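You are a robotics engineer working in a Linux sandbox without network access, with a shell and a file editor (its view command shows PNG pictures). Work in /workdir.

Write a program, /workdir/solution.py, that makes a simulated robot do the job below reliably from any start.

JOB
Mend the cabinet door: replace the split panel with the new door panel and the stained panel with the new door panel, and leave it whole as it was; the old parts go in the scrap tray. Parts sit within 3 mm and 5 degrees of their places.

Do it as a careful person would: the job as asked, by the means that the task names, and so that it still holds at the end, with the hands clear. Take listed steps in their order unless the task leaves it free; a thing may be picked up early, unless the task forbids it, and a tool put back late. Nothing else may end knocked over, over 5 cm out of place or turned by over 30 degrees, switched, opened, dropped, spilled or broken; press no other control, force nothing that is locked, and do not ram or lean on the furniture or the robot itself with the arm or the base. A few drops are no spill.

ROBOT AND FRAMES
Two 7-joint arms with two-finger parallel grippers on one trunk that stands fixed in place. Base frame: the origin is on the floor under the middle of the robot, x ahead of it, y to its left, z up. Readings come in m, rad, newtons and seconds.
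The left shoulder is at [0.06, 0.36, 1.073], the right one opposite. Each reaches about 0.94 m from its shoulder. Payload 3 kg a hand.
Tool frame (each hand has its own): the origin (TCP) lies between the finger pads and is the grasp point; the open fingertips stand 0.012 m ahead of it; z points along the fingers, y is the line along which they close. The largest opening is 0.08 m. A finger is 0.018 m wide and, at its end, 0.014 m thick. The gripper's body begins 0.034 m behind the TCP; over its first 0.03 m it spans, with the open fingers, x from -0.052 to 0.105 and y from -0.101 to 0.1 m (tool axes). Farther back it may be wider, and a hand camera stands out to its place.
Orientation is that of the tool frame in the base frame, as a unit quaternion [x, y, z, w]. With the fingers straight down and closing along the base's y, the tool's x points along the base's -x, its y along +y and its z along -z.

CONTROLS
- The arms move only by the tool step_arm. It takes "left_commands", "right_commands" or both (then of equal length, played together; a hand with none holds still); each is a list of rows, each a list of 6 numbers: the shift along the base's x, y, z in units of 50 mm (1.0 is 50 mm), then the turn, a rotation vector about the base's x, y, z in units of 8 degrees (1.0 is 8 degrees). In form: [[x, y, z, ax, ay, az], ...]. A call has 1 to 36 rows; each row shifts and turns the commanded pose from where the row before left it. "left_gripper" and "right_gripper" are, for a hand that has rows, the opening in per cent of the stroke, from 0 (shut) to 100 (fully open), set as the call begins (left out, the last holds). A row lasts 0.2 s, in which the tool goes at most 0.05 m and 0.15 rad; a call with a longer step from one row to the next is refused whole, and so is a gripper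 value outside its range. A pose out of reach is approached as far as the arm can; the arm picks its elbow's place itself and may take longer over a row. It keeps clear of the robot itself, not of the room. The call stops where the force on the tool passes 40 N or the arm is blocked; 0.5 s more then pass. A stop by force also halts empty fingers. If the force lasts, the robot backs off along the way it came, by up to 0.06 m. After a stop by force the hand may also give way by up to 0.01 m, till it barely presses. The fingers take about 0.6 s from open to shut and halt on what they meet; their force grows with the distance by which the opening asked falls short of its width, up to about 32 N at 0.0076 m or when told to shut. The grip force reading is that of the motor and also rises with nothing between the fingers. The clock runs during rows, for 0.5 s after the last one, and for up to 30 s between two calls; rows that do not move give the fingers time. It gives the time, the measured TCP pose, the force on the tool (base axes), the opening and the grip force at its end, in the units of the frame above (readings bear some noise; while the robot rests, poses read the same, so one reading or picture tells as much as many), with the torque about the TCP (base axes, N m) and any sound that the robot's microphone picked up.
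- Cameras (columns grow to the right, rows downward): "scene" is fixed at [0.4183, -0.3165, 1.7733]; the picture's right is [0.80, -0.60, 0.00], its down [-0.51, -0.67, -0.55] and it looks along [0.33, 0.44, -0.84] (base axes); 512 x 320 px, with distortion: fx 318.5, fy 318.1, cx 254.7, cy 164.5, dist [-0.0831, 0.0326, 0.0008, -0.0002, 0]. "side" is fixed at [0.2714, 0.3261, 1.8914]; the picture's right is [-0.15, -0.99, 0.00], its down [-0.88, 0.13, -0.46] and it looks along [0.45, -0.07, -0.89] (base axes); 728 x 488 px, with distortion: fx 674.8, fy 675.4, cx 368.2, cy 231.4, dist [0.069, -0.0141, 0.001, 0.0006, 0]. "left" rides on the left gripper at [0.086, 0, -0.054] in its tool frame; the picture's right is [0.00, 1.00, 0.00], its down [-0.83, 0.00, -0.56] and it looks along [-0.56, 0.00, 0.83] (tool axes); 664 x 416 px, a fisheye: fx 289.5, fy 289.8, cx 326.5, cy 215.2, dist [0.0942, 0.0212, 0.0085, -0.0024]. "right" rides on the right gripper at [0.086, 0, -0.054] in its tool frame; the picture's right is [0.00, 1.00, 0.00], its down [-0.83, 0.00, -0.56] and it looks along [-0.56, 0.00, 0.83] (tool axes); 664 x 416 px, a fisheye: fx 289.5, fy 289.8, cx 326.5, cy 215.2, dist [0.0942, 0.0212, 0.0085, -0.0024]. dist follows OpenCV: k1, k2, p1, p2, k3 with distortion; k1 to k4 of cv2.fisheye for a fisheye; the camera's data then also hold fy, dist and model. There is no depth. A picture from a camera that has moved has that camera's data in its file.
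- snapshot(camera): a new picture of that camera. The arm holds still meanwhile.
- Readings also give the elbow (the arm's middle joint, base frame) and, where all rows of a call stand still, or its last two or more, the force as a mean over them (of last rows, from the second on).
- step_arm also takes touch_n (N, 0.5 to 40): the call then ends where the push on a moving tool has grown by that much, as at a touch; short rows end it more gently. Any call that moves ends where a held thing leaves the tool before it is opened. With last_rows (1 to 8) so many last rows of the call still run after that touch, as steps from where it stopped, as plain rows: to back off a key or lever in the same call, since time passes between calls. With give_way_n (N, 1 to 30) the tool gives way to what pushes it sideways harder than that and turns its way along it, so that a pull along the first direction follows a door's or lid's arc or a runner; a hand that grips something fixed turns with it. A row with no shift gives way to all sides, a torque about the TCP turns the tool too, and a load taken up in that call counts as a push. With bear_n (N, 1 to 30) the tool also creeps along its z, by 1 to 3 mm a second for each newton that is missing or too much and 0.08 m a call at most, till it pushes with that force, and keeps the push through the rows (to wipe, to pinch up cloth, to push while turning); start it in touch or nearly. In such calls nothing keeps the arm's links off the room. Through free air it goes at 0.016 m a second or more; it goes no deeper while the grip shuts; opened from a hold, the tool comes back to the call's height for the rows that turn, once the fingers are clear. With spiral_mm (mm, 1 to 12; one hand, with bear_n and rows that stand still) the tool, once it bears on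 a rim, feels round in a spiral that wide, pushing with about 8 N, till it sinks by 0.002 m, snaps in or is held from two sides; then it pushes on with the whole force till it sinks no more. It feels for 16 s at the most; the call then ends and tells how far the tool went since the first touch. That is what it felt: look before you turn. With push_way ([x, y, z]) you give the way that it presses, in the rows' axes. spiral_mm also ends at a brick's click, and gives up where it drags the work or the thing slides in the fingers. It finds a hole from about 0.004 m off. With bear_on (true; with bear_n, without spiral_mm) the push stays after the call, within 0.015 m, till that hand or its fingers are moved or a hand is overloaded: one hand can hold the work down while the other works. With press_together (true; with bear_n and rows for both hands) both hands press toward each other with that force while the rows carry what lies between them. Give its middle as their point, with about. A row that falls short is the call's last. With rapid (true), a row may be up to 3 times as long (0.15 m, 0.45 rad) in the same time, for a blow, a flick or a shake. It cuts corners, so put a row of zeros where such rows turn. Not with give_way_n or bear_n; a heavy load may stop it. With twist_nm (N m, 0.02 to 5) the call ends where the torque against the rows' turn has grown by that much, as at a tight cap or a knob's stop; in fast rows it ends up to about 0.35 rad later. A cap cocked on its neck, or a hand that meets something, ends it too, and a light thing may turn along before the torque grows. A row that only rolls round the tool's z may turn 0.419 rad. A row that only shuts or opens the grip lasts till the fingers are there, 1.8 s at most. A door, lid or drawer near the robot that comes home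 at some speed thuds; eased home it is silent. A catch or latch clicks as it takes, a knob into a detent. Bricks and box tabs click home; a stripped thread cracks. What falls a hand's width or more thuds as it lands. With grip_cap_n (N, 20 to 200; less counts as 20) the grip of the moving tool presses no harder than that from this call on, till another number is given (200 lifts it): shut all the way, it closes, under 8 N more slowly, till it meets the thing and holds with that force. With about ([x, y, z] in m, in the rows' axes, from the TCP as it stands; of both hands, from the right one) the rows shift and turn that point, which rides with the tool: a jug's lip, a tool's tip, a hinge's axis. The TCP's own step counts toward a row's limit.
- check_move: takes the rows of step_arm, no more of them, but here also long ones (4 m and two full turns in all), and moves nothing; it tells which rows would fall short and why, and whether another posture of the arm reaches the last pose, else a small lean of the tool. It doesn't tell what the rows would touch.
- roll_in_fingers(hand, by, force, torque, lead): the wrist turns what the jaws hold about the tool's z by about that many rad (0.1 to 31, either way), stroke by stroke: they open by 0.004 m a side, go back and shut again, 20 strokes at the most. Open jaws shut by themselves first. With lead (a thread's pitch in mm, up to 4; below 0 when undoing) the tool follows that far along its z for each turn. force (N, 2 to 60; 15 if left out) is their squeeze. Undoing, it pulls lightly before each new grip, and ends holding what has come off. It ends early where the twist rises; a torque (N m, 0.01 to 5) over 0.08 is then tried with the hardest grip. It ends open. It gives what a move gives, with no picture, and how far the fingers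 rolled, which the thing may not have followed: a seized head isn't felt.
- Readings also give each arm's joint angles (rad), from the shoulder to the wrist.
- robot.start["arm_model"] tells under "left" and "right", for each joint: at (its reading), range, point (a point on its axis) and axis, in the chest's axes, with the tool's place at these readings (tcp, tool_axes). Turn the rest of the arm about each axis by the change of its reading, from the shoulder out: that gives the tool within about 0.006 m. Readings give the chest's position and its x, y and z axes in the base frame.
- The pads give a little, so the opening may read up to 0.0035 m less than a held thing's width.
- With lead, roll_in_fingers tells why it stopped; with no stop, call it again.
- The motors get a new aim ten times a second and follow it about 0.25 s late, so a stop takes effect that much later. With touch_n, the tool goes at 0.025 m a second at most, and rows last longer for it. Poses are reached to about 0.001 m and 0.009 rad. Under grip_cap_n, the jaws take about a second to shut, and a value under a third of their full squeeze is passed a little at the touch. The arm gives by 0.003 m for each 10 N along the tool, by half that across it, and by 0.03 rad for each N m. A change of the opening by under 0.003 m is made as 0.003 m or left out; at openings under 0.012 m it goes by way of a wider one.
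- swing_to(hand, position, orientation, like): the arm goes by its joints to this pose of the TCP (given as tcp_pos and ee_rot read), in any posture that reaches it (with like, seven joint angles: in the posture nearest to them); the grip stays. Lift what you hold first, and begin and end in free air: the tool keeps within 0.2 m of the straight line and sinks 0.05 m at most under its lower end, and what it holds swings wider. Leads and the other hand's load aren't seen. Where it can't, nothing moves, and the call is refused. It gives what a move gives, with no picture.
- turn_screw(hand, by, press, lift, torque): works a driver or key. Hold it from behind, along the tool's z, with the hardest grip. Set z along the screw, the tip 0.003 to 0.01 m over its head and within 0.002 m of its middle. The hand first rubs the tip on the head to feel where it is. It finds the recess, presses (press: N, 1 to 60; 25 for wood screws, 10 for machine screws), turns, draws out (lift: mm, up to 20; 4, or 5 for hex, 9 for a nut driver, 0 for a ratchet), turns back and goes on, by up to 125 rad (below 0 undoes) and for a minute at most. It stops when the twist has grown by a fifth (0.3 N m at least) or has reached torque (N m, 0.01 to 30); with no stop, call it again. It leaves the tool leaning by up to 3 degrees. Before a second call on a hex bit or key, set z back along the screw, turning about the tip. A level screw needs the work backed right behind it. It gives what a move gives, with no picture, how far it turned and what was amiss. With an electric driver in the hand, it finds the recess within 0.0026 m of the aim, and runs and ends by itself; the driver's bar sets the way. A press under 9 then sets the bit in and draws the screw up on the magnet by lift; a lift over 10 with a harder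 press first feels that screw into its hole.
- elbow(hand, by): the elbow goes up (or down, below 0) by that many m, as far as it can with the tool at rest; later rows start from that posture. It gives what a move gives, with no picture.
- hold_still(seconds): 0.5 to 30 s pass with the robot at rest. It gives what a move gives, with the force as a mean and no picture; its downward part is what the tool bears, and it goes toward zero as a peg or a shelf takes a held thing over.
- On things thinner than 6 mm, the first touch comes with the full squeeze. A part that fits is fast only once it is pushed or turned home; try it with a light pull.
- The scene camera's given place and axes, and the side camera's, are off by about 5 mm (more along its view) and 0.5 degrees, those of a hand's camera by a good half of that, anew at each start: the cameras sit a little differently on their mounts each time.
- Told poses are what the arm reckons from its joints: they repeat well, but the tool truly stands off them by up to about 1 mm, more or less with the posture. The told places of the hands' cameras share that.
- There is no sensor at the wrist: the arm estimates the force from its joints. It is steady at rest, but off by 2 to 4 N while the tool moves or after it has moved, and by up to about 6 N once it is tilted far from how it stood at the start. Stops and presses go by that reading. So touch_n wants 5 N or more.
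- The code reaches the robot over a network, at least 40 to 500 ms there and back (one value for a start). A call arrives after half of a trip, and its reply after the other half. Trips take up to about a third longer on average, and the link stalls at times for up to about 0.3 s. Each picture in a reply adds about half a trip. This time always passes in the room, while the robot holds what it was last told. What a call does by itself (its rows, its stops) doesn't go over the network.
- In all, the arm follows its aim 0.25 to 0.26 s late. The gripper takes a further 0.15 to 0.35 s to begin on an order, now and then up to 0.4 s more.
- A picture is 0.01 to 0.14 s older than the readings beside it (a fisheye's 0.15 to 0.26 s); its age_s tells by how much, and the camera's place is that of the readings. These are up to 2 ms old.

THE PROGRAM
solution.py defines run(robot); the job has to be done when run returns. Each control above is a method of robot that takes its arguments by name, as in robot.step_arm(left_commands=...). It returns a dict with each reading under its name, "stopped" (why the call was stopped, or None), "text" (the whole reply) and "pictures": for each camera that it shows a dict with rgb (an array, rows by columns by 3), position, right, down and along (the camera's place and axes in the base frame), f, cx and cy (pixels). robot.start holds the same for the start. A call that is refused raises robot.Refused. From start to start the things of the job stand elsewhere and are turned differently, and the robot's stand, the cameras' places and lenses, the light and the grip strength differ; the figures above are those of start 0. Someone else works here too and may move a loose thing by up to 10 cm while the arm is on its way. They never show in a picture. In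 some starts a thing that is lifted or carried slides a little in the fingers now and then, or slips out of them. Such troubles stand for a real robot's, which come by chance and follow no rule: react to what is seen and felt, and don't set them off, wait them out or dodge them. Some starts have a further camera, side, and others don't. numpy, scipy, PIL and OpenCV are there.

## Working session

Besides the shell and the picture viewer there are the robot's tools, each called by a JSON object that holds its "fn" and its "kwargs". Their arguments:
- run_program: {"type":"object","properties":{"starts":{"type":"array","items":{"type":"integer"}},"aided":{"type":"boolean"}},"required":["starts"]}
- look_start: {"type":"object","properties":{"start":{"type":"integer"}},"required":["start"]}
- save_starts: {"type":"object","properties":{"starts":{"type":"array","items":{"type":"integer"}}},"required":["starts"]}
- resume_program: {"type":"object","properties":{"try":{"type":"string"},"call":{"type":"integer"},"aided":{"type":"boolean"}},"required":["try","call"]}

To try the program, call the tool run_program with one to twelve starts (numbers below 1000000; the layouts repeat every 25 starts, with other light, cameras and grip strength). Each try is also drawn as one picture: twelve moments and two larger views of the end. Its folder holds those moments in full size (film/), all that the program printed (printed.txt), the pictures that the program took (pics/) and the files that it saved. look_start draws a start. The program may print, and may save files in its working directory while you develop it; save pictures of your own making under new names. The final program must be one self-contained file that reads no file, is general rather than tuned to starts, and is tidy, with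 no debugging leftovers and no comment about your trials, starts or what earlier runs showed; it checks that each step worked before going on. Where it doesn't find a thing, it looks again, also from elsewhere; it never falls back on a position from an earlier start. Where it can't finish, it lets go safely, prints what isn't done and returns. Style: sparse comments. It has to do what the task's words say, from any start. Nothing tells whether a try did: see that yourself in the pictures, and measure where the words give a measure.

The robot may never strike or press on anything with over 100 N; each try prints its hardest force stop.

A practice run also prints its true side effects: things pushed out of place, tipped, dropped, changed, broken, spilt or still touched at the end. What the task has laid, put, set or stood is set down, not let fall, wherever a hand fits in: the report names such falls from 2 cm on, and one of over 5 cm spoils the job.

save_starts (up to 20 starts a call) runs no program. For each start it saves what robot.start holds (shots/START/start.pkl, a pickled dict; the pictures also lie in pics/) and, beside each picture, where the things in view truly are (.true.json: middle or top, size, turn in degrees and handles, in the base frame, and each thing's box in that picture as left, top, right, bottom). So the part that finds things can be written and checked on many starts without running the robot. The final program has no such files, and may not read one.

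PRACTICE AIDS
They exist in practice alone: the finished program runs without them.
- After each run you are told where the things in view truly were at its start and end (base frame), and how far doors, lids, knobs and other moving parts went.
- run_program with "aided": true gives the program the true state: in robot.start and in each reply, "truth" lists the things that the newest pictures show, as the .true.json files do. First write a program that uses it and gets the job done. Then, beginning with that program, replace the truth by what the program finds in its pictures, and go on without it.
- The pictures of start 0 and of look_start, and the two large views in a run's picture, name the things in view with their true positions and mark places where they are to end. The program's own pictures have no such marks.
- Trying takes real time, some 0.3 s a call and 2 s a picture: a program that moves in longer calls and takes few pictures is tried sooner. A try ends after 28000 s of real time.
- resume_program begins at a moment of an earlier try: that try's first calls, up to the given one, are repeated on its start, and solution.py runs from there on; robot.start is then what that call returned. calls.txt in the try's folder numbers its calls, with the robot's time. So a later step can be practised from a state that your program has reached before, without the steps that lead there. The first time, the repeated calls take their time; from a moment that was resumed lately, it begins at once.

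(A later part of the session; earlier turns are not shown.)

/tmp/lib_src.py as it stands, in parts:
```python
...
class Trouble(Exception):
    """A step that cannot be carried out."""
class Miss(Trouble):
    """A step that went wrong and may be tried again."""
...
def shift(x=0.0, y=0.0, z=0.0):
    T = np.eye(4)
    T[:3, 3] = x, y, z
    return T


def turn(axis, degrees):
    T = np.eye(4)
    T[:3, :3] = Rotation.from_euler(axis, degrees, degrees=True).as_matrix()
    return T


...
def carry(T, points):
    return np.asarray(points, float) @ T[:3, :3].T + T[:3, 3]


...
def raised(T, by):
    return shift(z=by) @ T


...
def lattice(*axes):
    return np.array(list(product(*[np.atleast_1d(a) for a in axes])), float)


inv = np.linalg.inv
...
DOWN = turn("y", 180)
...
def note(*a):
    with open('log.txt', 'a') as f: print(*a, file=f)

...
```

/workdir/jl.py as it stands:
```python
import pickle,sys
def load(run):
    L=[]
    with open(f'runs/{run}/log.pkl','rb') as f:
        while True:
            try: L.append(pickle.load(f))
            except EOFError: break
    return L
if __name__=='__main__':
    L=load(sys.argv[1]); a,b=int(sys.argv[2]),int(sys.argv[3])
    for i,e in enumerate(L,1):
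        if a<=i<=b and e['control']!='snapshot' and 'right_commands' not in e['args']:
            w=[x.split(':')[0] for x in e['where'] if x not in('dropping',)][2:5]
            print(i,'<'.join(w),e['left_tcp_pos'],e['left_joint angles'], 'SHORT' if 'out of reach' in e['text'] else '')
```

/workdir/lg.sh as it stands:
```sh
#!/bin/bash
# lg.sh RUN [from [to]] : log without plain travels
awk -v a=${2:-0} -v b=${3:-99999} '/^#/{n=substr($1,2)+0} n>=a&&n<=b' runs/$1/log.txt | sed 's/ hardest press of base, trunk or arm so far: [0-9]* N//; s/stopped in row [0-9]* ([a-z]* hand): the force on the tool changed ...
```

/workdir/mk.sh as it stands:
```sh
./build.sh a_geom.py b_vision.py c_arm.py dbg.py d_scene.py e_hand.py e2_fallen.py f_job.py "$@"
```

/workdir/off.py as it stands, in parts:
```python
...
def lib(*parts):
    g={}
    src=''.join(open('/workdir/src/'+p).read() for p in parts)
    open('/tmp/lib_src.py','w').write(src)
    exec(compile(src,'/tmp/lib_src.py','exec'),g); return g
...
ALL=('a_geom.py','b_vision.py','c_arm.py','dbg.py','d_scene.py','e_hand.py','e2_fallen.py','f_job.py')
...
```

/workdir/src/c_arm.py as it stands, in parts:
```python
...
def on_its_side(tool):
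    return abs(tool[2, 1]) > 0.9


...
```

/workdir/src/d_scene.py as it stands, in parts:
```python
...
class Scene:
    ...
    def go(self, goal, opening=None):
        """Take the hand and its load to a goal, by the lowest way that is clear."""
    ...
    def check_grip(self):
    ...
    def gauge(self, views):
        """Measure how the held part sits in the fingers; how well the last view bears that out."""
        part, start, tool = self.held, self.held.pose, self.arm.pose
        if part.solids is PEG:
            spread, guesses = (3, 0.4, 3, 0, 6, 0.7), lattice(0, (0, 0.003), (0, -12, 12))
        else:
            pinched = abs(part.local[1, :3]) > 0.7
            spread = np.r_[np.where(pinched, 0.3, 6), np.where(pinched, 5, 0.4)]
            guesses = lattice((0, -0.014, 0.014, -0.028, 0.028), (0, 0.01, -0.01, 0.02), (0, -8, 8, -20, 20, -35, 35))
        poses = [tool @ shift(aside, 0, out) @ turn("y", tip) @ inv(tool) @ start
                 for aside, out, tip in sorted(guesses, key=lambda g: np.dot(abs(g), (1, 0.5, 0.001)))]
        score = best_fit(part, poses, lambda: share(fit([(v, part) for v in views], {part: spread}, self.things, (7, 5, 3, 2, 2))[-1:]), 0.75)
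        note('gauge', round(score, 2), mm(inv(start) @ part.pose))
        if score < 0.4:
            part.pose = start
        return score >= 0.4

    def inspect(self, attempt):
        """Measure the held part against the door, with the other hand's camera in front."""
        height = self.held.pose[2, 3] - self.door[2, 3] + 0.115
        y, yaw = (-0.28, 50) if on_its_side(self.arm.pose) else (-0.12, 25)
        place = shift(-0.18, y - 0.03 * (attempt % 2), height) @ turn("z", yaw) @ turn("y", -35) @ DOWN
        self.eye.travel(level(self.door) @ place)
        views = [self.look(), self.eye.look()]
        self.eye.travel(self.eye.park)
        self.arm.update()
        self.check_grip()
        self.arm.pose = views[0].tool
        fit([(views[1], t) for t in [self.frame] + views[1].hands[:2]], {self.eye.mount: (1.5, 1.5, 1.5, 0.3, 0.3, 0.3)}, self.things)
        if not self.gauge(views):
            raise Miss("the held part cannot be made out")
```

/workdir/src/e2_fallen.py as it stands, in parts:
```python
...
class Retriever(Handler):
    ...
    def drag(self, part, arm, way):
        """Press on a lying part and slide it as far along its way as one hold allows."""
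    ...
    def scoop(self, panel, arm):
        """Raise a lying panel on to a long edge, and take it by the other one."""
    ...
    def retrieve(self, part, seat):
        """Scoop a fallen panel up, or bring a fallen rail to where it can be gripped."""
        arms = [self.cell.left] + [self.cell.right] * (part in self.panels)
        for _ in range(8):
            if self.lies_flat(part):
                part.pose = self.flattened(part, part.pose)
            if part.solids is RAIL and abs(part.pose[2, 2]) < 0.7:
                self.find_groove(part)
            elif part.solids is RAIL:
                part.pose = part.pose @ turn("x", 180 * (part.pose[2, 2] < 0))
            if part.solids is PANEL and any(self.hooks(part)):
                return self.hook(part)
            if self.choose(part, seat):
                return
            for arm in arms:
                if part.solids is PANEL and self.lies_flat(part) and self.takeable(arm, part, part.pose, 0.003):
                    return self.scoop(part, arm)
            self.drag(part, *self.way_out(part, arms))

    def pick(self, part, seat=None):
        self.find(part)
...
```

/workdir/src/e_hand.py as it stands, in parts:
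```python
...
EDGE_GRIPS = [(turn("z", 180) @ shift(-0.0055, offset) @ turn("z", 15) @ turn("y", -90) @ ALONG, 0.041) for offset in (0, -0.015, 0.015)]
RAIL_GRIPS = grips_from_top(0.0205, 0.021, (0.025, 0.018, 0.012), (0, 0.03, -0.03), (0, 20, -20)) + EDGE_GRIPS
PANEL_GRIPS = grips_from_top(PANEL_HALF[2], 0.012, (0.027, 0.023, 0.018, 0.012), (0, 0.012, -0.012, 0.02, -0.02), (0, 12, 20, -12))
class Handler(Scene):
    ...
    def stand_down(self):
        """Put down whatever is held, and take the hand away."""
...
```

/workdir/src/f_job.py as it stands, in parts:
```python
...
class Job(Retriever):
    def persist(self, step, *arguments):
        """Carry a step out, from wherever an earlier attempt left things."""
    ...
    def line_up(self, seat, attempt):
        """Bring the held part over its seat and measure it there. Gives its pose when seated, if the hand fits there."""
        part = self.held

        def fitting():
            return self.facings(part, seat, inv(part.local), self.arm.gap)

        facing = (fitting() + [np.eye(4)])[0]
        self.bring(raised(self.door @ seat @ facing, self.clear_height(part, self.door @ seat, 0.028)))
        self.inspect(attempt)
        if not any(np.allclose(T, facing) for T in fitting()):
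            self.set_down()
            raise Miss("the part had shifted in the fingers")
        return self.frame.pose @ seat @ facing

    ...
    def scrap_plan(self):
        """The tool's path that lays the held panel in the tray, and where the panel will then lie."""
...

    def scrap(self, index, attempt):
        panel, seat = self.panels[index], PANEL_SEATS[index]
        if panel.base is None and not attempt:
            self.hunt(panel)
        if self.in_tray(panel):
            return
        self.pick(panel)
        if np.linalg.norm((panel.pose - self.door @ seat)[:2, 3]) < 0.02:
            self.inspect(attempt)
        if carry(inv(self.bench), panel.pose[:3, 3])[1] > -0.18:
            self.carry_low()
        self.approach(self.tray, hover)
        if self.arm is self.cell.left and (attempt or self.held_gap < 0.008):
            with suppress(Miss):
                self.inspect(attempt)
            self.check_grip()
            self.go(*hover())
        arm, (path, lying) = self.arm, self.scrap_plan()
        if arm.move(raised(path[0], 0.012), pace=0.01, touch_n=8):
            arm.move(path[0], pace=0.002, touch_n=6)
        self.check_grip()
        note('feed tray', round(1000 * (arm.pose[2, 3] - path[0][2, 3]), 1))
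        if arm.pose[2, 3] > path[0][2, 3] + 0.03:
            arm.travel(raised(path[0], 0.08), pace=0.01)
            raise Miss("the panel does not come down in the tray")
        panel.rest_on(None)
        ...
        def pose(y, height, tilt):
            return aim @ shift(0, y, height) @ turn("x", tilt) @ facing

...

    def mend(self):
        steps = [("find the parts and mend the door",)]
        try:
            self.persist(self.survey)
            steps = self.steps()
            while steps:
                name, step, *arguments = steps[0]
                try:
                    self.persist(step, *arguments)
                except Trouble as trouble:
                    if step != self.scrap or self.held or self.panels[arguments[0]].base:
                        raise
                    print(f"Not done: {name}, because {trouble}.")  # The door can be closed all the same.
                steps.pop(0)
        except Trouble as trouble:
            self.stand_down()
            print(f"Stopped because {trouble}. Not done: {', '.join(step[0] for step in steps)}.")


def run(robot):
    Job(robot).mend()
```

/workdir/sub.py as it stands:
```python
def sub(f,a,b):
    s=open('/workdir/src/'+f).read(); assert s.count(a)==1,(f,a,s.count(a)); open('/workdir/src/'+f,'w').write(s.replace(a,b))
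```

```bash
cd /workdir; python3 - <<'E'
from sub import sub
sub('f_job.py','''        if self.arm is self.cell.left and (attempt or self.held_gap < 0.008):
            with suppress(Miss):
                self.inspect(attempt)
            self.check_grip()
            self.go(*hover())
''','''        if self.arm is self.cell.left and (attempt or self.held_gap < 0.008) and self.inspect(attempt):
            self.go(*hover())
''')
sub('f_job.py','''    def scrap(self, index, attempt):
        panel, seat''','''    def scrap(self, index, attempt):
        def hover():
            return [raised(self.scrap_plan()[0][0], 0.065)]

        panel, seat''')
sub('f_job.py','''        self.inspect(attempt)
        if not any(np.allclose''','''        if not self.inspect(attempt):
            raise Miss("the held part cannot be made out")
        if not any(np.allclose''')
sub('d_scene.py','''        """Measure the held part against the door, with the other hand's camera in front."""
        height = self.held.pose[2, 3] - self.door[2, 3] + 0.115
        y, yaw = (-0.28, 50) if on_its_side(self.arm.pose) else (-0.12, 25)
        place = shift(-0.18, y - 0.03 * (attempt % 2), height) @ turn("z", yaw) @ turn("y", -35) @ DOWN
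''','''        """Measure the held part against the door, with the other hand's camera in front. True if it was made out."""
        _, along, height = carry(inv(self.door), self.held.pose[:3, 3])
        y, yaw = (-0.28, 50) if on_its_side(self.arm.pose) else (-0.12 if along > -0.05 else along - 0.17, 25)
        place = shift(-0.18, y - 0.03 * (attempt % 2), height + 0.115) @ turn("z", yaw) @ turn("y", -35) @ DOWN
''')
sub('d_scene.py','''        if not self.gauge(views):
            raise Miss("the held part cannot be made out")
''','''        return self.gauge(views)
''')
sub('d_scene.py','''lattice((0, -0.014, 0.014, -0.028, 0.028), (0, 0.01''','''lattice(np.linspace(-0.056, 0.056, 9), (0, 0.01''')
sub('e_hand.py','''(0.025, 0.018, 0.012), (0, 0.03, -0.03), (0, 20, -20))''','''(0.025, 0.018, 0.012), (0, 0.03, -0.03, 0.075, -0.075), (0, 20, -20))''')
sub('e2_fallen.py','''                    return self.scoop(part, arm)
            self.drag(''','''                    return self.scoop(part, arm)
            if part in self.panels and self.rail.base is not self.frame:
                raise Trouble("a fallen panel has to wait till the rail is off the bench")
            self.drag(''')
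s=open('src/f_job.py').read()
a=s.index('    def mend(self):'); b=s.index('def run(robot)')
s=s[:a]+'''    def can_wait(self, step, *arguments):
        """Whether a step that is held up may be left till the others are done."""
        return not self.held and (step == self.fit_peg or step == self.scrap and not self.panels[arguments[0]].base)

    def mend(self):
        steps, waiting = [("find the parts and mend the door",)], 0
        try:
            self.persist(self.survey)
            steps = self.steps()
            while steps:
                try:
                    self.persist(*steps[0][1:])
                    steps, waiting = steps[1:], 0
                except Trouble as trouble:
                    note('MISS waits', trouble)
                    steps, waiting = steps[1:] + steps[:1], waiting + 1
                    if waiting == len(steps) or not self.can_wait(*steps[-1][1:]):
                        raise
        except Trouble as trouble:
            self.stand_down()
            print(f"Stopped because {trouble}. Not done: {', '.join(step[0] for step in steps)}.")


'''+s[b:]
open('src/f_job.py','w').write(s)
E
cat > src/z_cfg.py <<'E'

DROP_SEED, DROP_STOP = 3, False
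DROP_WHAT = [("scrap the split panel", 0.17, 0.88)]
E
./mk.sh z_cfg.py z_drop.py
```

```text
(no output)
```

{"fn": "run_program", "kwargs": {"starts": [8,10,12,13,14], "aided": true}}

```text
start 8: the program ran to its end; ended at 483 s after 191 calls; force stops 0; side effects: none; picture: runs/054_start8/film.png
truly, at the start (base frame, m): door rail middle [0.71, 0.24, 0.911], turned -90.0 degrees; door panel middle [0.792, 0.558, 0.802], turned -111.0 degrees; door panel middle [0.848, 0.536, 0.802], turned -111.0 degrees; door panel middle [0.71, 0.139, 0.841], turned -90.0 degrees; walnut peg middle [0.7, 0.399, 0.911], turned -90.0 degrees; walnut peg middle [0.7, 0.081, 0.911], turned -90.0 degrees; split panel middle [0.71, 0.341, 0.841], turned -90.0 degrees; stained panel middle [0.71, 0.24, 0.841], turned -90.0 degrees; scrap tray inside top [0.732, -0.105, 0.746], turned -77.0 degrees; panelled door frame middle [0.71, 0.24, 0.842], turned -90.0 degrees
truly, at the end (base frame, m): door rail middle [0.587, 0.239, 0.761], turned -90.0 degrees; door panel middle [0.71, 0.341, 0.841], turned -90.0 degrees; door panel middle [0.71, 0.241, 0.841], turned -90.0 degrees; door panel middle [0.71, 0.139, 0.841], turned -90.0 degrees; walnut peg middle [0.631, 0.357, 0.747], turned -90.0 degrees; walnut peg middle [0.629, 0.123, 0.747], turned -90.0 degrees; split panel middle [0.631, 0.159, 0.785], turned -1.0 degrees; stained panel middle [0.75, -0.053, 0.752], turned -77.0 degrees; scrap tray inside top [0.732, -0.105, 0.746], turned -77.0 degrees; panelled door frame middle [0.71, 0.24, 0.842], turned -90.0 degrees
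Stopped because the fingers missed the part. Not done: put the first peg back, put the second peg back, check the door, scrap the split panel, put the rail back.

start 10: the program ran to its end; ended at 434 s after 158 calls; force stops 8, the hardest at 66 N; side effects: door split was dropped, not set down; picture: runs/054_start10/film.png
truly, at the start (base frame, m): door rail middle [0.71, 0.24, 0.911], turned -90.0 degrees; door panel middle [0.705, 0.525, 0.802], turned -112.0 degrees; door panel middle [0.761, 0.502, 0.802], turned -112.0 degrees; door panel middle [0.71, 0.139, 0.841], turned -90.0 degrees; walnut peg middle [0.7, 0.399, 0.911], turned -90.0 degrees; walnut peg middle [0.7, 0.081, 0.911], turned -90.0 degrees; split panel middle [0.71, 0.341, 0.841], turned -90.0 degrees; stained panel middle [0.71, 0.24, 0.841], turned -90.0 degrees; scrap tray inside top [0.711, -0.131, 0.746], turned -93.0 degrees; panelled door frame middle [0.71, 0.24, 0.842], turned -90.0 degrees
truly, at the end (base frame, m): door rail middle [0.587, 0.24, 0.761], turned -90.0 degrees; door panel middle [0.705, 0.525, 0.802], turned -112.0 degrees; door panel middle [0.761, 0.502, 0.802], turned -112.0 degrees; door panel middle [0.71, 0.139, 0.841], turned -90.0 degrees; walnut peg middle [0.63, 0.363, 0.747], turned -90.0 degrees; walnut peg middle [0.631, 0.123, 0.747], turned -90.0 degrees; split panel middle [0.642, 0.338, 0.791], turned 132.0 degrees; stained panel middle [0.71, 0.239, 0.841], turned -90.0 degrees; scrap tray inside top [0.711, -0.131, 0.746], turned -93.0 degrees; panel stand middle [0.733, 0.514, 0.764], turned -112.0 degrees; panelled door frame middle [0.71, 0.239, 0.842], turned -90.0 degrees
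Stopped because the fingers missed the part. Not done: scrap the stained panel, fit the second new panel, put the rail back, put the first peg back, put the second peg back, check the door, scrap the split panel, fit the first new panel.

start 12: the program ran to its end; ended at 1664 s after 550 calls; force stops 7, the hardest at 50 N; side effects: door split was dropped, not set down; picture: runs/054_start12/film.png
truly, at the start (base frame, m): door rail middle [0.71, 0.29, 0.911], turned -90.0 degrees; door panel middle [0.71, 0.595, 0.802], turned -112.0 degrees; door panel middle [0.766, 0.573, 0.802], turned -112.0 degrees; door panel middle [0.71, 0.189, 0.841], turned -90.0 degrees; walnut peg middle [0.7, 0.449, 0.911], turned -90.0 degrees; walnut peg middle [0.7, 0.131, 0.911], turned -90.0 degrees; split panel middle [0.71, 0.391, 0.841], turned -90.0 degrees; stained panel middle [0.71, 0.29, 0.841], turned -90.0 degrees; scrap tray inside top [0.739, -0.066, 0.746], turned -80.0 degrees; panelled door frame middle [0.71, 0.29, 0.842], turned -90.0 degrees
truly, at the end (base frame, m): 
Stopped because a part does not stay where it was seen. Not done: put the first peg back, scrap the split panel.

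start 13: the program ran to its end; ended at 619 s after 246 calls; force stops 2, the hardest at 40 N; side effects: none; picture: runs/054_start13/film.png
truly, at the start (base frame, m): door rail middle [0.71, 0.29, 0.911], turned -90.0 degrees; door panel middle [0.658, 0.568, 0.802], turned -88.0 degrees; door panel middle [0.718, 0.571, 0.802], turned -88.0 degrees; door panel middle [0.71, 0.189, 0.841], turned -90.0 degrees; walnut peg middle [0.7, 0.449, 0.911], turned -90.0 degrees; walnut peg middle [0.7, 0.131, 0.911], turned -90.0 degrees; split panel middle [0.71, 0.391, 0.841], turned -90.0 degrees; stained panel middle [0.71, 0.29, 0.841], turned -90.0 degrees; scrap tray inside top [0.666, -0.094, 0.746], turned -91.0 degrees; scrap tray middle [0.666, -0.094, 0.757], turned -91.0 degrees; panelled door frame middle [0.71, 0.29, 0.842], turned -90.0 degrees; leaflet middle [0.973, 0.035, 0.873], turned -78.0 degrees
truly, at the end (base frame, m): door rail middle [0.71, 0.291, 0.911], turned -90.0 degrees; door panel middle [0.709, 0.392, 0.841], turned -90.0 degrees; door panel middle [0.71, 0.291, 0.841], turned -90.0 degrees; door panel middle [0.71, 0.19, 0.841], turned -90.0 degrees; walnut peg middle [0.7, 0.45, 0.911], turned -90.0 degrees; walnut peg middle [0.624, 0.184, 0.747], turned -126.0 degrees; split panel middle [0.611, 0.099, 0.746], turned 178.0 degrees; stained panel middle [0.696, -0.048, 0.752], turned -91.0 degrees; scrap tray inside top [0.666, -0.094, 0.746], turned -91.0 degrees; panelled door frame middle [0.71, 0.291, 0.842], turned -90.0 degrees; scrap tray middle [0.666, -0.094, 0.757], turned -91.0 degrees; leaflet middle [0.973, 0.035, 0.873], turned -78.0 degrees
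Stopped because a part lies where the fingers cannot take it. Not done: scrap the split panel, put the second peg back.

start 14: the program ran to its end; ended at 548 s after 206 calls; force stops 0; side effects: door split was dropped, not set down; picture: runs/054_start14/film.png
truly, at the start (base frame, m): door rail middle [0.71, 0.29, 0.911], turned -90.0 degrees; door panel middle [0.678, 0.647, 0.802], turned -114.0 degrees; door panel middle [0.733, 0.623, 0.802], turned -114.0 degrees; door panel middle [0.71, 0.189, 0.841], turned -90.0 degrees; walnut peg middle [0.7, 0.449, 0.911], turned -90.0 degrees; walnut peg middle [0.7, 0.131, 0.911], turned -90.0 degrees; split panel middle [0.71, 0.391, 0.841], turned -90.0 degrees; stained panel middle [0.71, 0.29, 0.841], turned -90.0 degrees; scrap tray inside top [0.682, -0.075, 0.746], turned -99.0 degrees; scrap tray middle [0.682, -0.075, 0.757], turned -99.0 degrees
truly, at the end (base frame, m): door rail middle [0.709, 0.289, 0.911], turned -90.0 degrees; door panel middle [0.709, 0.391, 0.841], turned -90.0 degrees; door panel middle [0.709, 0.289, 0.841], turned -90.0 degrees; door panel middle [0.71, 0.188, 0.841], turned -90.0 degrees; walnut peg middle [0.596, 0.399, 0.747], turned -25.0 degrees; walnut peg middle [0.7, 0.13, 0.911], turned -90.0 degrees; split panel middle [0.607, 0.365, 0.756], turned -6.0 degrees; stained panel middle [0.707, -0.03, 0.752], turned -99.0 degrees; scrap tray inside top [0.682, -0.075, 0.746], turned -99.0 degrees; panelled door frame middle [0.71, 0.289, 0.842], turned -90.0 degrees; panel stand middle [0.705, 0.635, 0.764], turned -114.0 degrees
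Stopped because a part lies where the fingers cannot take it. Not done: scrap the split panel, put the first peg back.
```

```bash
cd /workdir; cat > dr2.sh <<'E'
#!/bin/bash
# dr2.sh RUN... : drop/recovery digest with call numbers, repeated lines folded
for r in "$@"; do r=$(basename $r); echo "== $r"; awk '/^#/{n=$1; if($0~/passed its limit/){split($3,a,"<"); print n,"FORCE",$3,$5,$6,$7}; next} /^(DROP|locate|MISS|lane)/&&!/^locate (t|scrap)/{print n,$0}' runs/$r/log.txt | sed 's/  */ /g; s/:[0-9]*//g; s/\.[0-9] / /g; s/\. / /g' | cut -c1-${W:-100} | awk '{k=$2 $3 $4 $5 $6; if(k==p){c++; next} if(c) print "   (+" c " alike)"; c=0; p=k; print} END{if(c) print "   (+" c " alike)"}' | head -${N:-30}; done
E
chmod +x dr2.sh; N=22 ./dr2.sh runs/054_*
```

```text
== 054_start10
#68 DROP scrap the split panel [0.5998, 0.2893, 0.8939] 0.0
#69 MISS scrap a part slipped out of the fingers
#74 locate pale 3 0.53 [ 732 -170 750 2 91 -3.6]
#76 locate pale 4 0.93 [659 336 793 112 43 -92.5]
#76 MISS waits a fallen panel has to wait till the rail is off the bench
#94 MISS fit_panel the part caught on its way in
   (+2 alike)
#128 MISS fit_panel the part had shifted in the fingers
#132 FORCE move<travel<grasp [0.7076, 0.5133, 0.8928]
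#135 FORCE move<travel<grasp [0.7175, 0.5135, 0.8957]
#135 MISS fit_panel the fingers missed the part
#139 FORCE move<travel<grasp [0.6893, 0.5074, 0.8788]
#142 FORCE move<travel<grasp [0.6793, 0.5059, 0.8763]
#142 MISS fit_panel the fingers missed the part
#146 FORCE move<travel<grasp [0.708, 0.5128, 0.8923]
#149 FORCE move<travel<grasp [0.7171, 0.5146, 0.8963]
#149 MISS fit_panel the fingers missed the part
#153 FORCE move<travel<grasp [0.6896, 0.5072, 0.8784]
#156 FORCE move<travel<grasp [0.6776, 0.504, 0.8751]
#156 MISS fit_panel the fingers missed the part
#156 MISS waits the fingers missed the part
== 054_start12
#71 DROP scrap the split panel [0.5993, 0.3388, 0.9083] 0.0
#72 MISS scrap a part slipped out of the fingers
#77 locate pale 3 0.88 [640 339 773 -72 64 104.3]
#77 MISS waits a fallen panel has to wait till the rail is off the bench
#161 MISS fit_peg a part lies where the fingers cannot take it
   (+7 alike)
#161 MISS waits a part lies where the fingers cannot take it
#191 locate pale 3 0.86 [627 333 752 54 71 -46.6]
#191 locate drag left 3 3 [ -0 0 -10 0 0 140 ] [627 333 739 0 0 113.5] [597 333 739 0 0 98.5]
#199 locate drag left 16 16 [ -0 0 -10 0 0 140 ] [620 330 739 0 0 114.4] [605 105 739 0 0 99.4]
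#205 FORCE move<drag<retrieve [0.6094, 0.3192, 0.7704]
#206 locate drag left 5 5 [ -0 0 -10 0 0 140 ] [614 322 739 0 0 106.8] [614 322 739 0 0 166.8]
#220 locate pale 3 0.84 [612 324 748 -85 54 76.8]
#220 locate drag left 5 5 [ -0 0 -10 0 0 140 ] [612 324 739 0 0 107.9] [612 324 739 0 0 167.9]
#234 locate pale 3 0.86 [612 325 748 59 71 -49.7]
#234 locate drag left 5 5 [ -0 0 -10 0 0 140 ] [612 325 739 0 0 108.8] [612 325 739 0 0 168.8]
#242 locate pale 3 0.89 [612 325 748 58 71 -50.3]
#244 FORCE move<travel<go [0.6183, 0.3254, 0.8783]
#245 MISS scrap the arm did not get where it was sent
#245 locate drag left 5 5 [ -0 0 -10 0 0 140 ] [612 325 739 0 0 108.7] [612 325 739 0 0 168.7]
#253 locate pale 3 0.84 [612 325 748 -85 53 77.1]
#267 locate pale 3 0.83 [612 330 749 -87 53 78.6]
== 054_start13
#67 lane
#72 DROP scrap the split panel [0.5987, 0.06, 0.8998] 0.0
#73 MISS scrap a part slipped out of the fingers
#78 locate pale 3 0.85 [646 153 775 117 29 -64.6]
#78 MISS waits a fallen panel has to wait till the rail is off the bench
#184 MISS fit_peg a part lies where the fingers cannot take it
   (+7 alike)
#184 MISS waits a part lies where the fingers cannot take it
#192 locate pale 3 0.92 [643 152 777 118 29 -62.8]
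#192 locate drag left 5 5 [ 3 17 -13 27 23 -97.1] [643 152 739 0 0 54.6] [598 92 739 0 0 84.6]
#200 locate drag left 2 2 [ -0 0 -10 -0 -0 -120 ] [ 600 112 739 -0 -0 -121.3] [ 615 112 739 -0 -0 -1
#209 locate pale 3 0.83 [599 112 749 -45 77 43 ]
#211 FORCE move<travel<go [0.5992, 0.1113, 0.8735]
#212 MISS scrap the arm did not get where it was sent
#212 locate drag left 2 2 [ -0 0 -10 -0 -0 -160 ] [ 599 112 739 -0 -0 -122.6] [ 614 112 739 -0 -0 -1
#220 locate pale 3 0.92 [600 112 748 -46 78 42 ]
#226 FORCE move<drag<retrieve [0.6002, 0.1053, 0.765]
#227 locate drag left 3 3 [ -0 0 -10 -0 -0 -160 ] [ 593 119 739 -0 -0 -106.7] [ 623 89 739 -0 -0 -12
   (+1 alike)
#244 MISS waits a fallen part is out of reach
#244 MISS fit_peg a part lies where the fingers cannot take it
   (+7 alike)
== 054_start14
#68 DROP scrap the split panel [0.5997, 0.3399, 0.973] 0.0
#69 MISS scrap a part slipped out of the fingers
#74 locate pale 3 0.89 [617 401 766 -49 95 96.4]
#74 MISS waits a fallen panel has to wait till the rail is off the bench
#106 lane
#158 MISS fit_peg a part lies where the fingers cannot take it
   (+7 alike)
#158 MISS waits a part lies where the fingers cannot take it
#188 locate pale 3 0 [613 401 757 -55 85 86.1]
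#188 locate drag left 5 5 [ -0 0 -10 0 0 120 ] [613 401 740 0 0 89.1] [598 341 740 0 0 89.1]
#196 locate pale 3 0.91 [613 401 757 -56 86 85.3]
#204 MISS waits a fallen part is out of reach
#204 MISS fit_peg a part lies where the fingers cannot take it
   (+7 alike)
#204 MISS waits a part lies where the fingers cannot take it
== 054_start8
#66 lane
#71 DROP scrap the split panel [0.6005, 0.0099, 0.8992] 0.0
#72 MISS scrap a part slipped out of the fingers
#77 locate pale 3 0.92 [622 158 785 65 71 -69 ]
#77 MISS waits a fallen panel has to wait till the rail is off the bench
#147 MISS fit_rail the fingers missed the part
   (+7 alike)
#190 MISS waits the fingers missed the part
```

```bash
cd /workdir; ./lg.sh 054_start8 142 153 | cut -c1-150; ./lg.sh 054_start10 88 135 | cut -c1-150
```

```text
#143 393s move<travel<grasp l [0.5871, 0.2551, 0.7934] F [1.3, -1.7, -0.2] g 0.0429
#144 396s move<grasp<pick l [0.5878, 0.247, 0.7665] F [0.3, -1.6, 0.8] g 0.0429 TOUCH
#145 398s move<grip<grasp l [0.5872, 0.2461, 0.7669] F [1.0, -1.6, 2.4] g 0.0429
#146 400s move<travel<grasp l [0.5865, 0.263, 0.8175] F [0.8, -2.2, 0.9] g 0.0429
#147 402s move<travel<grasp l [0.5877, 0.263, 0.8164] F [-0.1, -2.6, 0.6] g 0.0429
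MISS fit_rail the fingers missed the part
match red 0.85 0.2 0.0
grip [ 0. 0. -4.5 -20. 0. -0. ] 0.021
#150 406s move<travel<grasp l [0.587, 0.2548, 0.7933] F [2.0, -2.6, -0.1] g 0.0429
#151 408s move<grasp<pick l [0.5872, 0.2463, 0.7686] F [0.7, -0.6, 0.2] g 0.0429 TOUCH
#152 410s move<grip<grasp l [0.5872, 0.2463, 0.7687] F [0.8, -0.5, 0.1] g 0.0429
#153 412s move<travel<grasp l [0.5872, 0.2631, 0.8169] F [1.5, -1.3, 1.3] g 0.0429
MISS fit_rail the fingers missed the part
gauge 0.76 [-0. -1.7 2.3 0.4 0. -0.2]
#89 226s move<travel<fit_panel l [0.7098, 0.3238, 1.0199] F [-1.3, 0.6, 3.0] g 0.0119
#90 233s move<shove<fit_panel l [0.7101, 0.3241, 0.9919] F [-2.3, -1.0, 2.5] g 0.0119
#91 239s move<shove<fit_panel l [0.7103, 0.3229, 0.9717] F [-0.6, 1.5, 2.1] g 0.0119
#92 245s move<shove<fit_panel l [0.7101, 0.3223, 0.9451] F [-1.4, -1.4, 2.7] g 0.0119
#93 251s move<shove<fit_panel l [0.7104, 0.3223, 0.8825] F [-2.2, -0.5, 4.2] g 0.0119 TOUCH
feed short 16.5
#94 258s move<shove<settle l [0.7097, 0.3226, 1.0191] F [1.1, 0.2, 1.0] g 0.0119
MISS fit_panel the part caught on its way in
gauge 0.67 [-0.1 0.3 0.1 0.1 -0.1 0. ]
#100 270s move<travel<fit_panel l [0.7108, 0.322, 1.0192] F [-2.3, -0.9, 1.7] g 0.0119
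#101 276s move<shove<fit_panel l [0.7104, 0.3226, 0.9913] F [-0.5, 0.9, 2.2] g 0.0119
#102 283s move<shove<fit_panel l [0.7105, 0.322, 0.9712] F [-1.9, 1.4, 3.8] g 0.0119
#103 289s move<shove<fit_panel l [0.7102, 0.3212, 0.9446] F [-1.3, -0.3, 2.6] g 0.0119
#104 295s move<shove<fit_panel l [0.7111, 0.3209, 0.8815] F [-2.7, -1.3, 4.8] g 0.0119 TOUCH
feed short 15.5
#105 302s move<shove<settle l [0.71, 0.3216, 1.017] F [-1.6, 0.5, 1.9] g 0.0119
MISS fit_panel the part caught on its way in
gauge 0.79 [ 0. 0.3 0.4 -0. -0. -0.1]
#112 313s move<travel<fit_panel l [0.7092, 0.3245, 1.0195] F [1.4, -0.6, 2.2] g 0.0119
#113 320s move<shove<fit_panel l [0.7098, 0.3243, 0.9919] F [0.9, -0.1, 1.6] g 0.0119
#114 326s move<shove<fit_panel l [0.71, 0.3229, 0.9715] F [0.0, 0.2, 0.1] g 0.0119
#115 333s move<shove<fit_panel l [0.7099, 0.3234, 0.9452] F [0.0, -1.1, 3.3] g 0.0119
#116 339s move<shove<fit_panel l [0.7104, 0.3227, 0.8813] F [-1.4, -0.7, 5.6] g 0.0119 TOUCH
feed short 15.7
#117 345s move<shove<settle l [0.7095, 0.3232, 1.0172] F [-0.4, 0.6, 2.2] g 0.0119
MISS fit_panel the part caught on its way in
gauge 0.68 [ 0. -0.4 -0.2 0.9 -0. -0. ]
#125 364s move<set_down<line_up l [0.6978, 0.5088, 0.8359] F [0.5, 0.0, 3.1] g 0.0119
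#126 366s move<set_down<line_up l [0.6989, 0.5087, 0.829] F [-0.6, 1.2, 2.7] g 0.0119 TOUCH
#127 368s move<grip<let_go l [0.699, 0.5088, 0.829] F [-0.6, -0.8, 2.4] g 0.034
#128 370s move<travel<let_go l [0.6986, 0.5102, 0.8889] F [-0.9, 0.4, 2.7] g 0.034
match set 0.81 [0.6 0.6 0. 0. 0. 0.1]
MISS fit_panel the part had shifted in the fingers
match pale 0.84 0.3 0.0
grip [ 0. 0. 36.5 12. 0. 0. ] 0.012
#132 376s move<travel<grasp l [0.7076, 0.5133, 0.8928] F [-0.3, 1.8, 1.4] g 0.034 stopped in row 10 (left hand) the force on the tool passed its limit
#133 378s move<grasp<pick l [0.7096, 0.5119, 0.893] F [1.7, 0.1, 2.5] g 0.034 TOUCH
#134 379s move<grip<grasp l [0.7099, 0.512, 0.8931] F [0.4, -0.4, 3.1] g 0.034
#135 381s move<travel<grasp l [0.7175, 0.5135, 0.8957] F [0.7, 0.6, 0.8] g 0.034 stopped in row 3 (left hand) the force on the tool passed its limit a
MISS fit_panel the fingers missed the part
```

```bash
cd /workdir; python3 jl.py 054_start10 77 84 | cut -c1-130;  python3 jl.py 054_start10 124 143 | cut -c1-130; grep '^grip' runs/054_start10/log.txt | tail -6; python3 - <<'E'
from jl import load
L=load('054_start10')
for i in (131,134,138): print(i+1,[l for l in L[i]['text'].splitlines() if not l.startswith(('right','chest'))])
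print([ (t['name'],t.get('centre'),t.get('size')) for t in L[130]['truth']])
E
```

```text
78 go<approach<grasp [0.6973, 0.5067, 0.8936] [-0.271, 0.527, 0.051, 1.801, -0.045, 0.812, 0.984] 
80 grasp<pick<pick [0.6974, 0.5076, 0.8685] [-0.274, 0.571, 0.051, 1.805, -0.038, 0.764, 0.976] 
81 pick<pick<fit_panel [0.6981, 0.508, 0.8286] [-0.269, 0.646, 0.044, 1.798, -0.04, 0.696, 0.976] 
82 grasp<pick<pick [0.6979, 0.508, 0.8285] [-0.269, 0.646, 0.044, 1.798, -0.04, 0.696, 0.976] 
83 pick<pick<fit_panel [0.6992, 0.5082, 0.8935] [-0.267, 0.532, 0.044, 1.794, -0.028, 0.813, 0.969] 
84 go<bring<line_up [0.711, 0.3214, 1.0417] [-0.005, 0.342, 0.073, 1.682, -0.026, 1.122, 1.641] 
124 go<bring<set_down [0.698, 0.5092, 0.8866] [-0.244, 0.546, 0.012, 1.787, 0.021, 0.819, 0.941] 
125 line_up<fit_panel<persist [0.6978, 0.5088, 0.8359] [-0.243, 0.637, 0.01, 1.784, 0.023, 0.735, 0.93] 
126 line_up<fit_panel<persist [0.6989, 0.5087, 0.829] [-0.236, 0.651, 0.005, 1.78, 0.019, 0.721, 0.937] 
127 let_go<set_down<line_up [0.699, 0.5088, 0.829] [-0.237, 0.654, 0.005, 1.773, 0.021, 0.733, 0.935] 
128 let_go<set_down<line_up [0.6986, 0.5102, 0.8889] [-0.234, 0.548, 0.0, 1.775, 0.024, 0.838, 0.934] 
130 go<approach<grasp [0.6978, 0.5086, 0.8936] [-0.223, 0.531, -0.007, 1.794, 0.01, 0.82, 0.948] 
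132 grasp<pick<pick [0.7076, 0.5133, 0.8928] [-0.3, 0.571, 0.094, 1.728, -0.157, 0.866, 0.19] 
133 pick<pick<fit_panel [0.7096, 0.5119, 0.893] [-0.302, 0.565, 0.096, 1.742, -0.159, 0.84, 0.171] 
134 grasp<pick<pick [0.7099, 0.512, 0.8931] [-0.302, 0.565, 0.096, 1.74, -0.161, 0.84, 0.169] 
135 grasp<pick<pick [0.7175, 0.5135, 0.8957] [-0.297, 0.59, 0.098, 1.688, -0.187, 0.885, 0.094] 
136 go<approach<grasp [0.7007, 0.5138, 0.901] [-0.543, 0.524, 0.363, 1.859, -0.527, 0.737, -1.827] 
137 go<approach<grasp [0.7002, 0.5131, 0.901] [-0.539, 0.52, 0.36, 1.861, -0.525, 0.738, -1.81] 
139 grasp<pick<pick [0.6893, 0.5074, 0.8788] [-0.325, 0.52, 0.11, 1.876, -0.178, 0.71, -0.154] 
140 pick<pick<fit_panel [0.6876, 0.5086, 0.8784] [-0.319, 0.517, 0.103, 1.881, -0.176, 0.709, -0.134] 
141 grasp<pick<pick [0.6875, 0.5087, 0.8785] [-0.318, 0.517, 0.103, 1.88, -0.178, 0.71, -0.133] 
142 grasp<pick<pick [0.6793, 0.5059, 0.8763] [-0.307, 0.496, 0.089, 1.925, -0.152, 0.677, -0.056] 
143 go<approach<grasp [0.6966, 0.5068, 0.8927] [-0.166, 0.529, -0.068, 1.803, 0.052, 0.813, 0.941] 
grip [ -0.  -20.   27.5   0.    0.  180. ] 0.012
grip [ -0.  -20.   27.5   0.    0.  180. ] 0.012
grip [ 0.   0.  36.5 12.   0.   0. ] 0.012
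grip [ -0.  -20.   27.5   0.    0.  180. ] 0.012
grip [ 0.   0.  36.5 12.   0.   0. ] 0.012
grip [ -0.  -20.   27.5   0.    0.  180. ] 0.012
132 ['clock: 376.4', 'left_tcp_pos: [0.7076, 0.5133, 0.8928]', 'left_ee_rot: [-0.154, 0.988, 0.034, -0.01]', 'left_contact_force: [-0.3, 1.8, 1.4]', 'left_ft_torque: [0.02, -0.08, 0.11]', 'left_finger_gap: 0.034', 'left_grasp_force: 0.1', 'left_joint angles: [-0.3, 0.571, 0.094, 1.728, -0.157, 0.866, 0.19]', 'left_elbow: [0.291, 0.424, 1.2941]', "left joints allow a turn about the tool's z of: [4.189, -2.443]", 'stops so far: 1, the hardest at 66 N', 'stopped in row 10 (left hand): the force on the tool passed its limit at 66 N (the readings are from after the stop); the commanded pose is now the measured one']
135 ['clock: 380.7', 'left_tcp_pos: [0.7175, 0.5135, 0.8957]', 'left_ee_rot: [-0.095, 0.994, 0.044, -0.01]', 'left_contact_force: [0.7, 0.6, 0.8]', 'left_ft_torque: [0.18, -0.06, 0.15]', 'left_finger_gap: 0.034', 'left_grasp_force: 0.1', 'left_joint angles: [-0.297, 0.59, 0.098, 1.688, -0.187, 0.885, 0.094]', 'left_elbow: [0.296, 0.4239, 1.2899]', "left joints allow a turn about the tool's z of: [4.014, -2.618]", 'stops so far: 2, the hardest at 66 N', 'stopped in row 3 (left hand): the force on the tool passed its limit at 60 N (the readings are from after the stop); the commanded pose is now the measured one']
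139 ['clock: 393.9', 'left_tcp_pos: [0.6893, 0.5074, 0.8788]', 'left_ee_rot: [0.029, 0.999, 0.035, 0.014]', 'left_contact_force: [-2.5, -0.4, 1.9]', 'left_ft_torque: [0.15, -0.2, -0.16]', 'left_finger_gap: 0.034', 'left_grasp_force: 0.1', 'left_joint angles: [-0.325, 0.52, 0.11, 1.876, -0.178, 0.71, -0.154]', 'left_elbow: [0.2791, 0.4239, 1.306]', "left joints allow a turn about the tool's z of: [3.84, -2.793]", 'stops so far: 3, the hardest at 66 N', 'stopped in row 18 (left hand): the force on the tool passed its limit at 51 N (the readings are from after the stop); the commanded pose is now the measured one']
[('door rail', [0.587, 0.24, 0.761], [0.36, 0.042, 0.021]), ('door panel', [0.705, 0.525, 0.802], [0.086, 0.109, 0.012]), ('door panel', [0.761, 0.502, 0.802], [0.086, 0.109, 0.012]), ('door panel', [0.71, 0.138, 0.841], [0.086, 0.109, 0.012]), ('walnut peg', [0.63, 0.363, 0.747], [0.016, 0.016, 0.04]), ('walnut peg', [0.631, 0.123, 0.747], [0.016, 0.016, 0.04]), ('split panel', [0.643, 0.337, 0.791], [0.086, 0.109, 0.012]), ('stained panel', [0.71, 0.24, 0.841], [0.086, 0.109, 0.012]), ('scrap tray inside', None, [0.2, 0.164]), ('panel stand', [0.733, 0.514, 0.764], [0.11, 0.11, 0.048]), ('panelled door frame', [0.71, 0.24, 0.842], [0.36, 0.18, 0.021])]
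```

```bash
cd /workdir; cat runs/030_*/log.txt runs/054_*/log.txt | grep '^grip' | sed 's/  */ /g; s/-0\. /0. /g; s/\[ /[/' | sort | uniq -c | sort -rn | head -20; python3 - <<'E'
from off import *
G=lib(*ALL)
for name,sol in (('PANEL_GRIPS','PANEL'),('RAIL_GRIPS','RAIL')):
    bad=[(G['mm'](g@G['inv'](G['ALONG']))[[1,2,3,5]].tolist(),round(1000*G['room']([G['Thing'](G['PALM'],g)],[G['Thing'](G[sol],np.eye(4))]),1)) for g,w in G[name]]
    print(name,len(bad),[b for b in bad if b[1]<2 and b[0][3]==0])
E
```

```text
     34 grip [-12.5 0. 3. 0. 0. 90. ] 0.0145
     29 grip [0. 0. -4.5 0. 0. 0. ] 0.021
     26 grip [0. 0. 27.5 0. 0. 0. ] 0.012
     24 grip [0. -20. 27.5 0. 0. 180. ] 0.012
     23 grip [-12.5 0. 6.1 0. 0. 90. ] 0.0148
     10 grip [0. 20. 27.5 0. 0. 0. ] 0.012
      8 grip [0. 0. -4.5 -20. 0. 0. ] 0.021
      2 grip [0. 0. 36.5 12. 0. 0. ] 0.012
      2 grip [0. -20. 31.5 12. 0. 0. ] 0.012
      1 grip [0. -30. -4.5 20. 0. 0. ] 0.021
PANEL_GRIPS 160 [([0.0, 27.5, 12.0, 0.0], np.float64(0.8)), ([0.0, 27.5, -12.0, -0.0], np.float64(0.8)), ([0.0, 27.5, 20.0, 0.0], np.float64(-2.5)), ([12.0, 27.5, 12.0, 0.0], np.float64(0.8)), ([-12.0, 27.5, 12.0, 0.0], np.float64(1.1)), ([12.0, 27.5, -12.0, -0.0], np.float64(1.1)), ([-12.0, 27.5, -12.0, -0.0], np.float64(0.8)), ([20.0, 27.5, 12.0, 0.0], np.float64(0.9)), ([-20.0, 27.5, -12.0, -0.0], np.float64(0.9)), ([12.0, 27.5, 20.0, 0.0], np.float64(-2.6)), ([-12.0, 27.5, 20.0, 0.0], np.float64(-2.0)), ([20.0, 27.5, 20.0, 0.0], np.float64(-2.5)), ([-20.0, 27.5, 20.0, 0.0], np.float64(0.8)), ([0.0, 31.5, 20.0, 0.0], np.float64(0.2)), ([12.0, 31.5, 20.0, 0.0], np.float64(0.2)), ([-12.0, 31.5, 20.0, 0.0], np.float64(1.8)), ([20.0, 31.5, 20.0, 0.0], np.float64(0.5))]
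RAIL_GRIPS 93 [([0.0, -4.5, 20.0, 0.0], np.float64(-1.9)), ([0.0, -4.5, -20.0, -0.0], np.float64(-10.7)), ([30.0, -4.5, 20.0, 0.0], np.float64(-1.9)), ([-30.0, -4.5, 20.0, 0.0], np.float64(-1.9)), ([30.0, -4.5, -20.0, -0.0], np.float64(-12.3)), ([-30.0, -4.5, -20.0, -0.0], np.float64(-10.7)), ([0.0, 2.5, -20.0, -0.0], np.float64(-8.6)), ([30.0, 2.5, -20.0, -0.0], np.float64(-9.2)), ([-30.0, 2.5, -20.0, -0.0], np.float64(-9.3)), ([0.0, 8.5, -20.0, -0.0], np.float64(-6.3)), ([75.0, -4.5, 20.0, 0.0], np.float64(-1.9)), ([-75.0, -4.5, 20.0, 0.0], np.float64(-1.9)), ([75.0, -4.5, -20.0, -0.0], np.float64(-14.0)), ([-75.0, -4.5, -20.0, -0.0], np.float64(-10.7)), ([30.0, 8.5, -20.0, -0.0], np.float64(-4.9)), ([-30.0, 8.5, -20.0, -0.0], np.float64(-6.3)), ([75.0, 2.5, -20.0, -0.0], np.float64(-7.8)), ([-75.0, 2.5, -20.0, -0.0], np.float64(-9.1)), ([75.0, 8.5, -20.0, -0.0], np.float64(-2.2)), ([-75.0, 8.5, -20.0, -0.0], np.float64(-6.3))]
```

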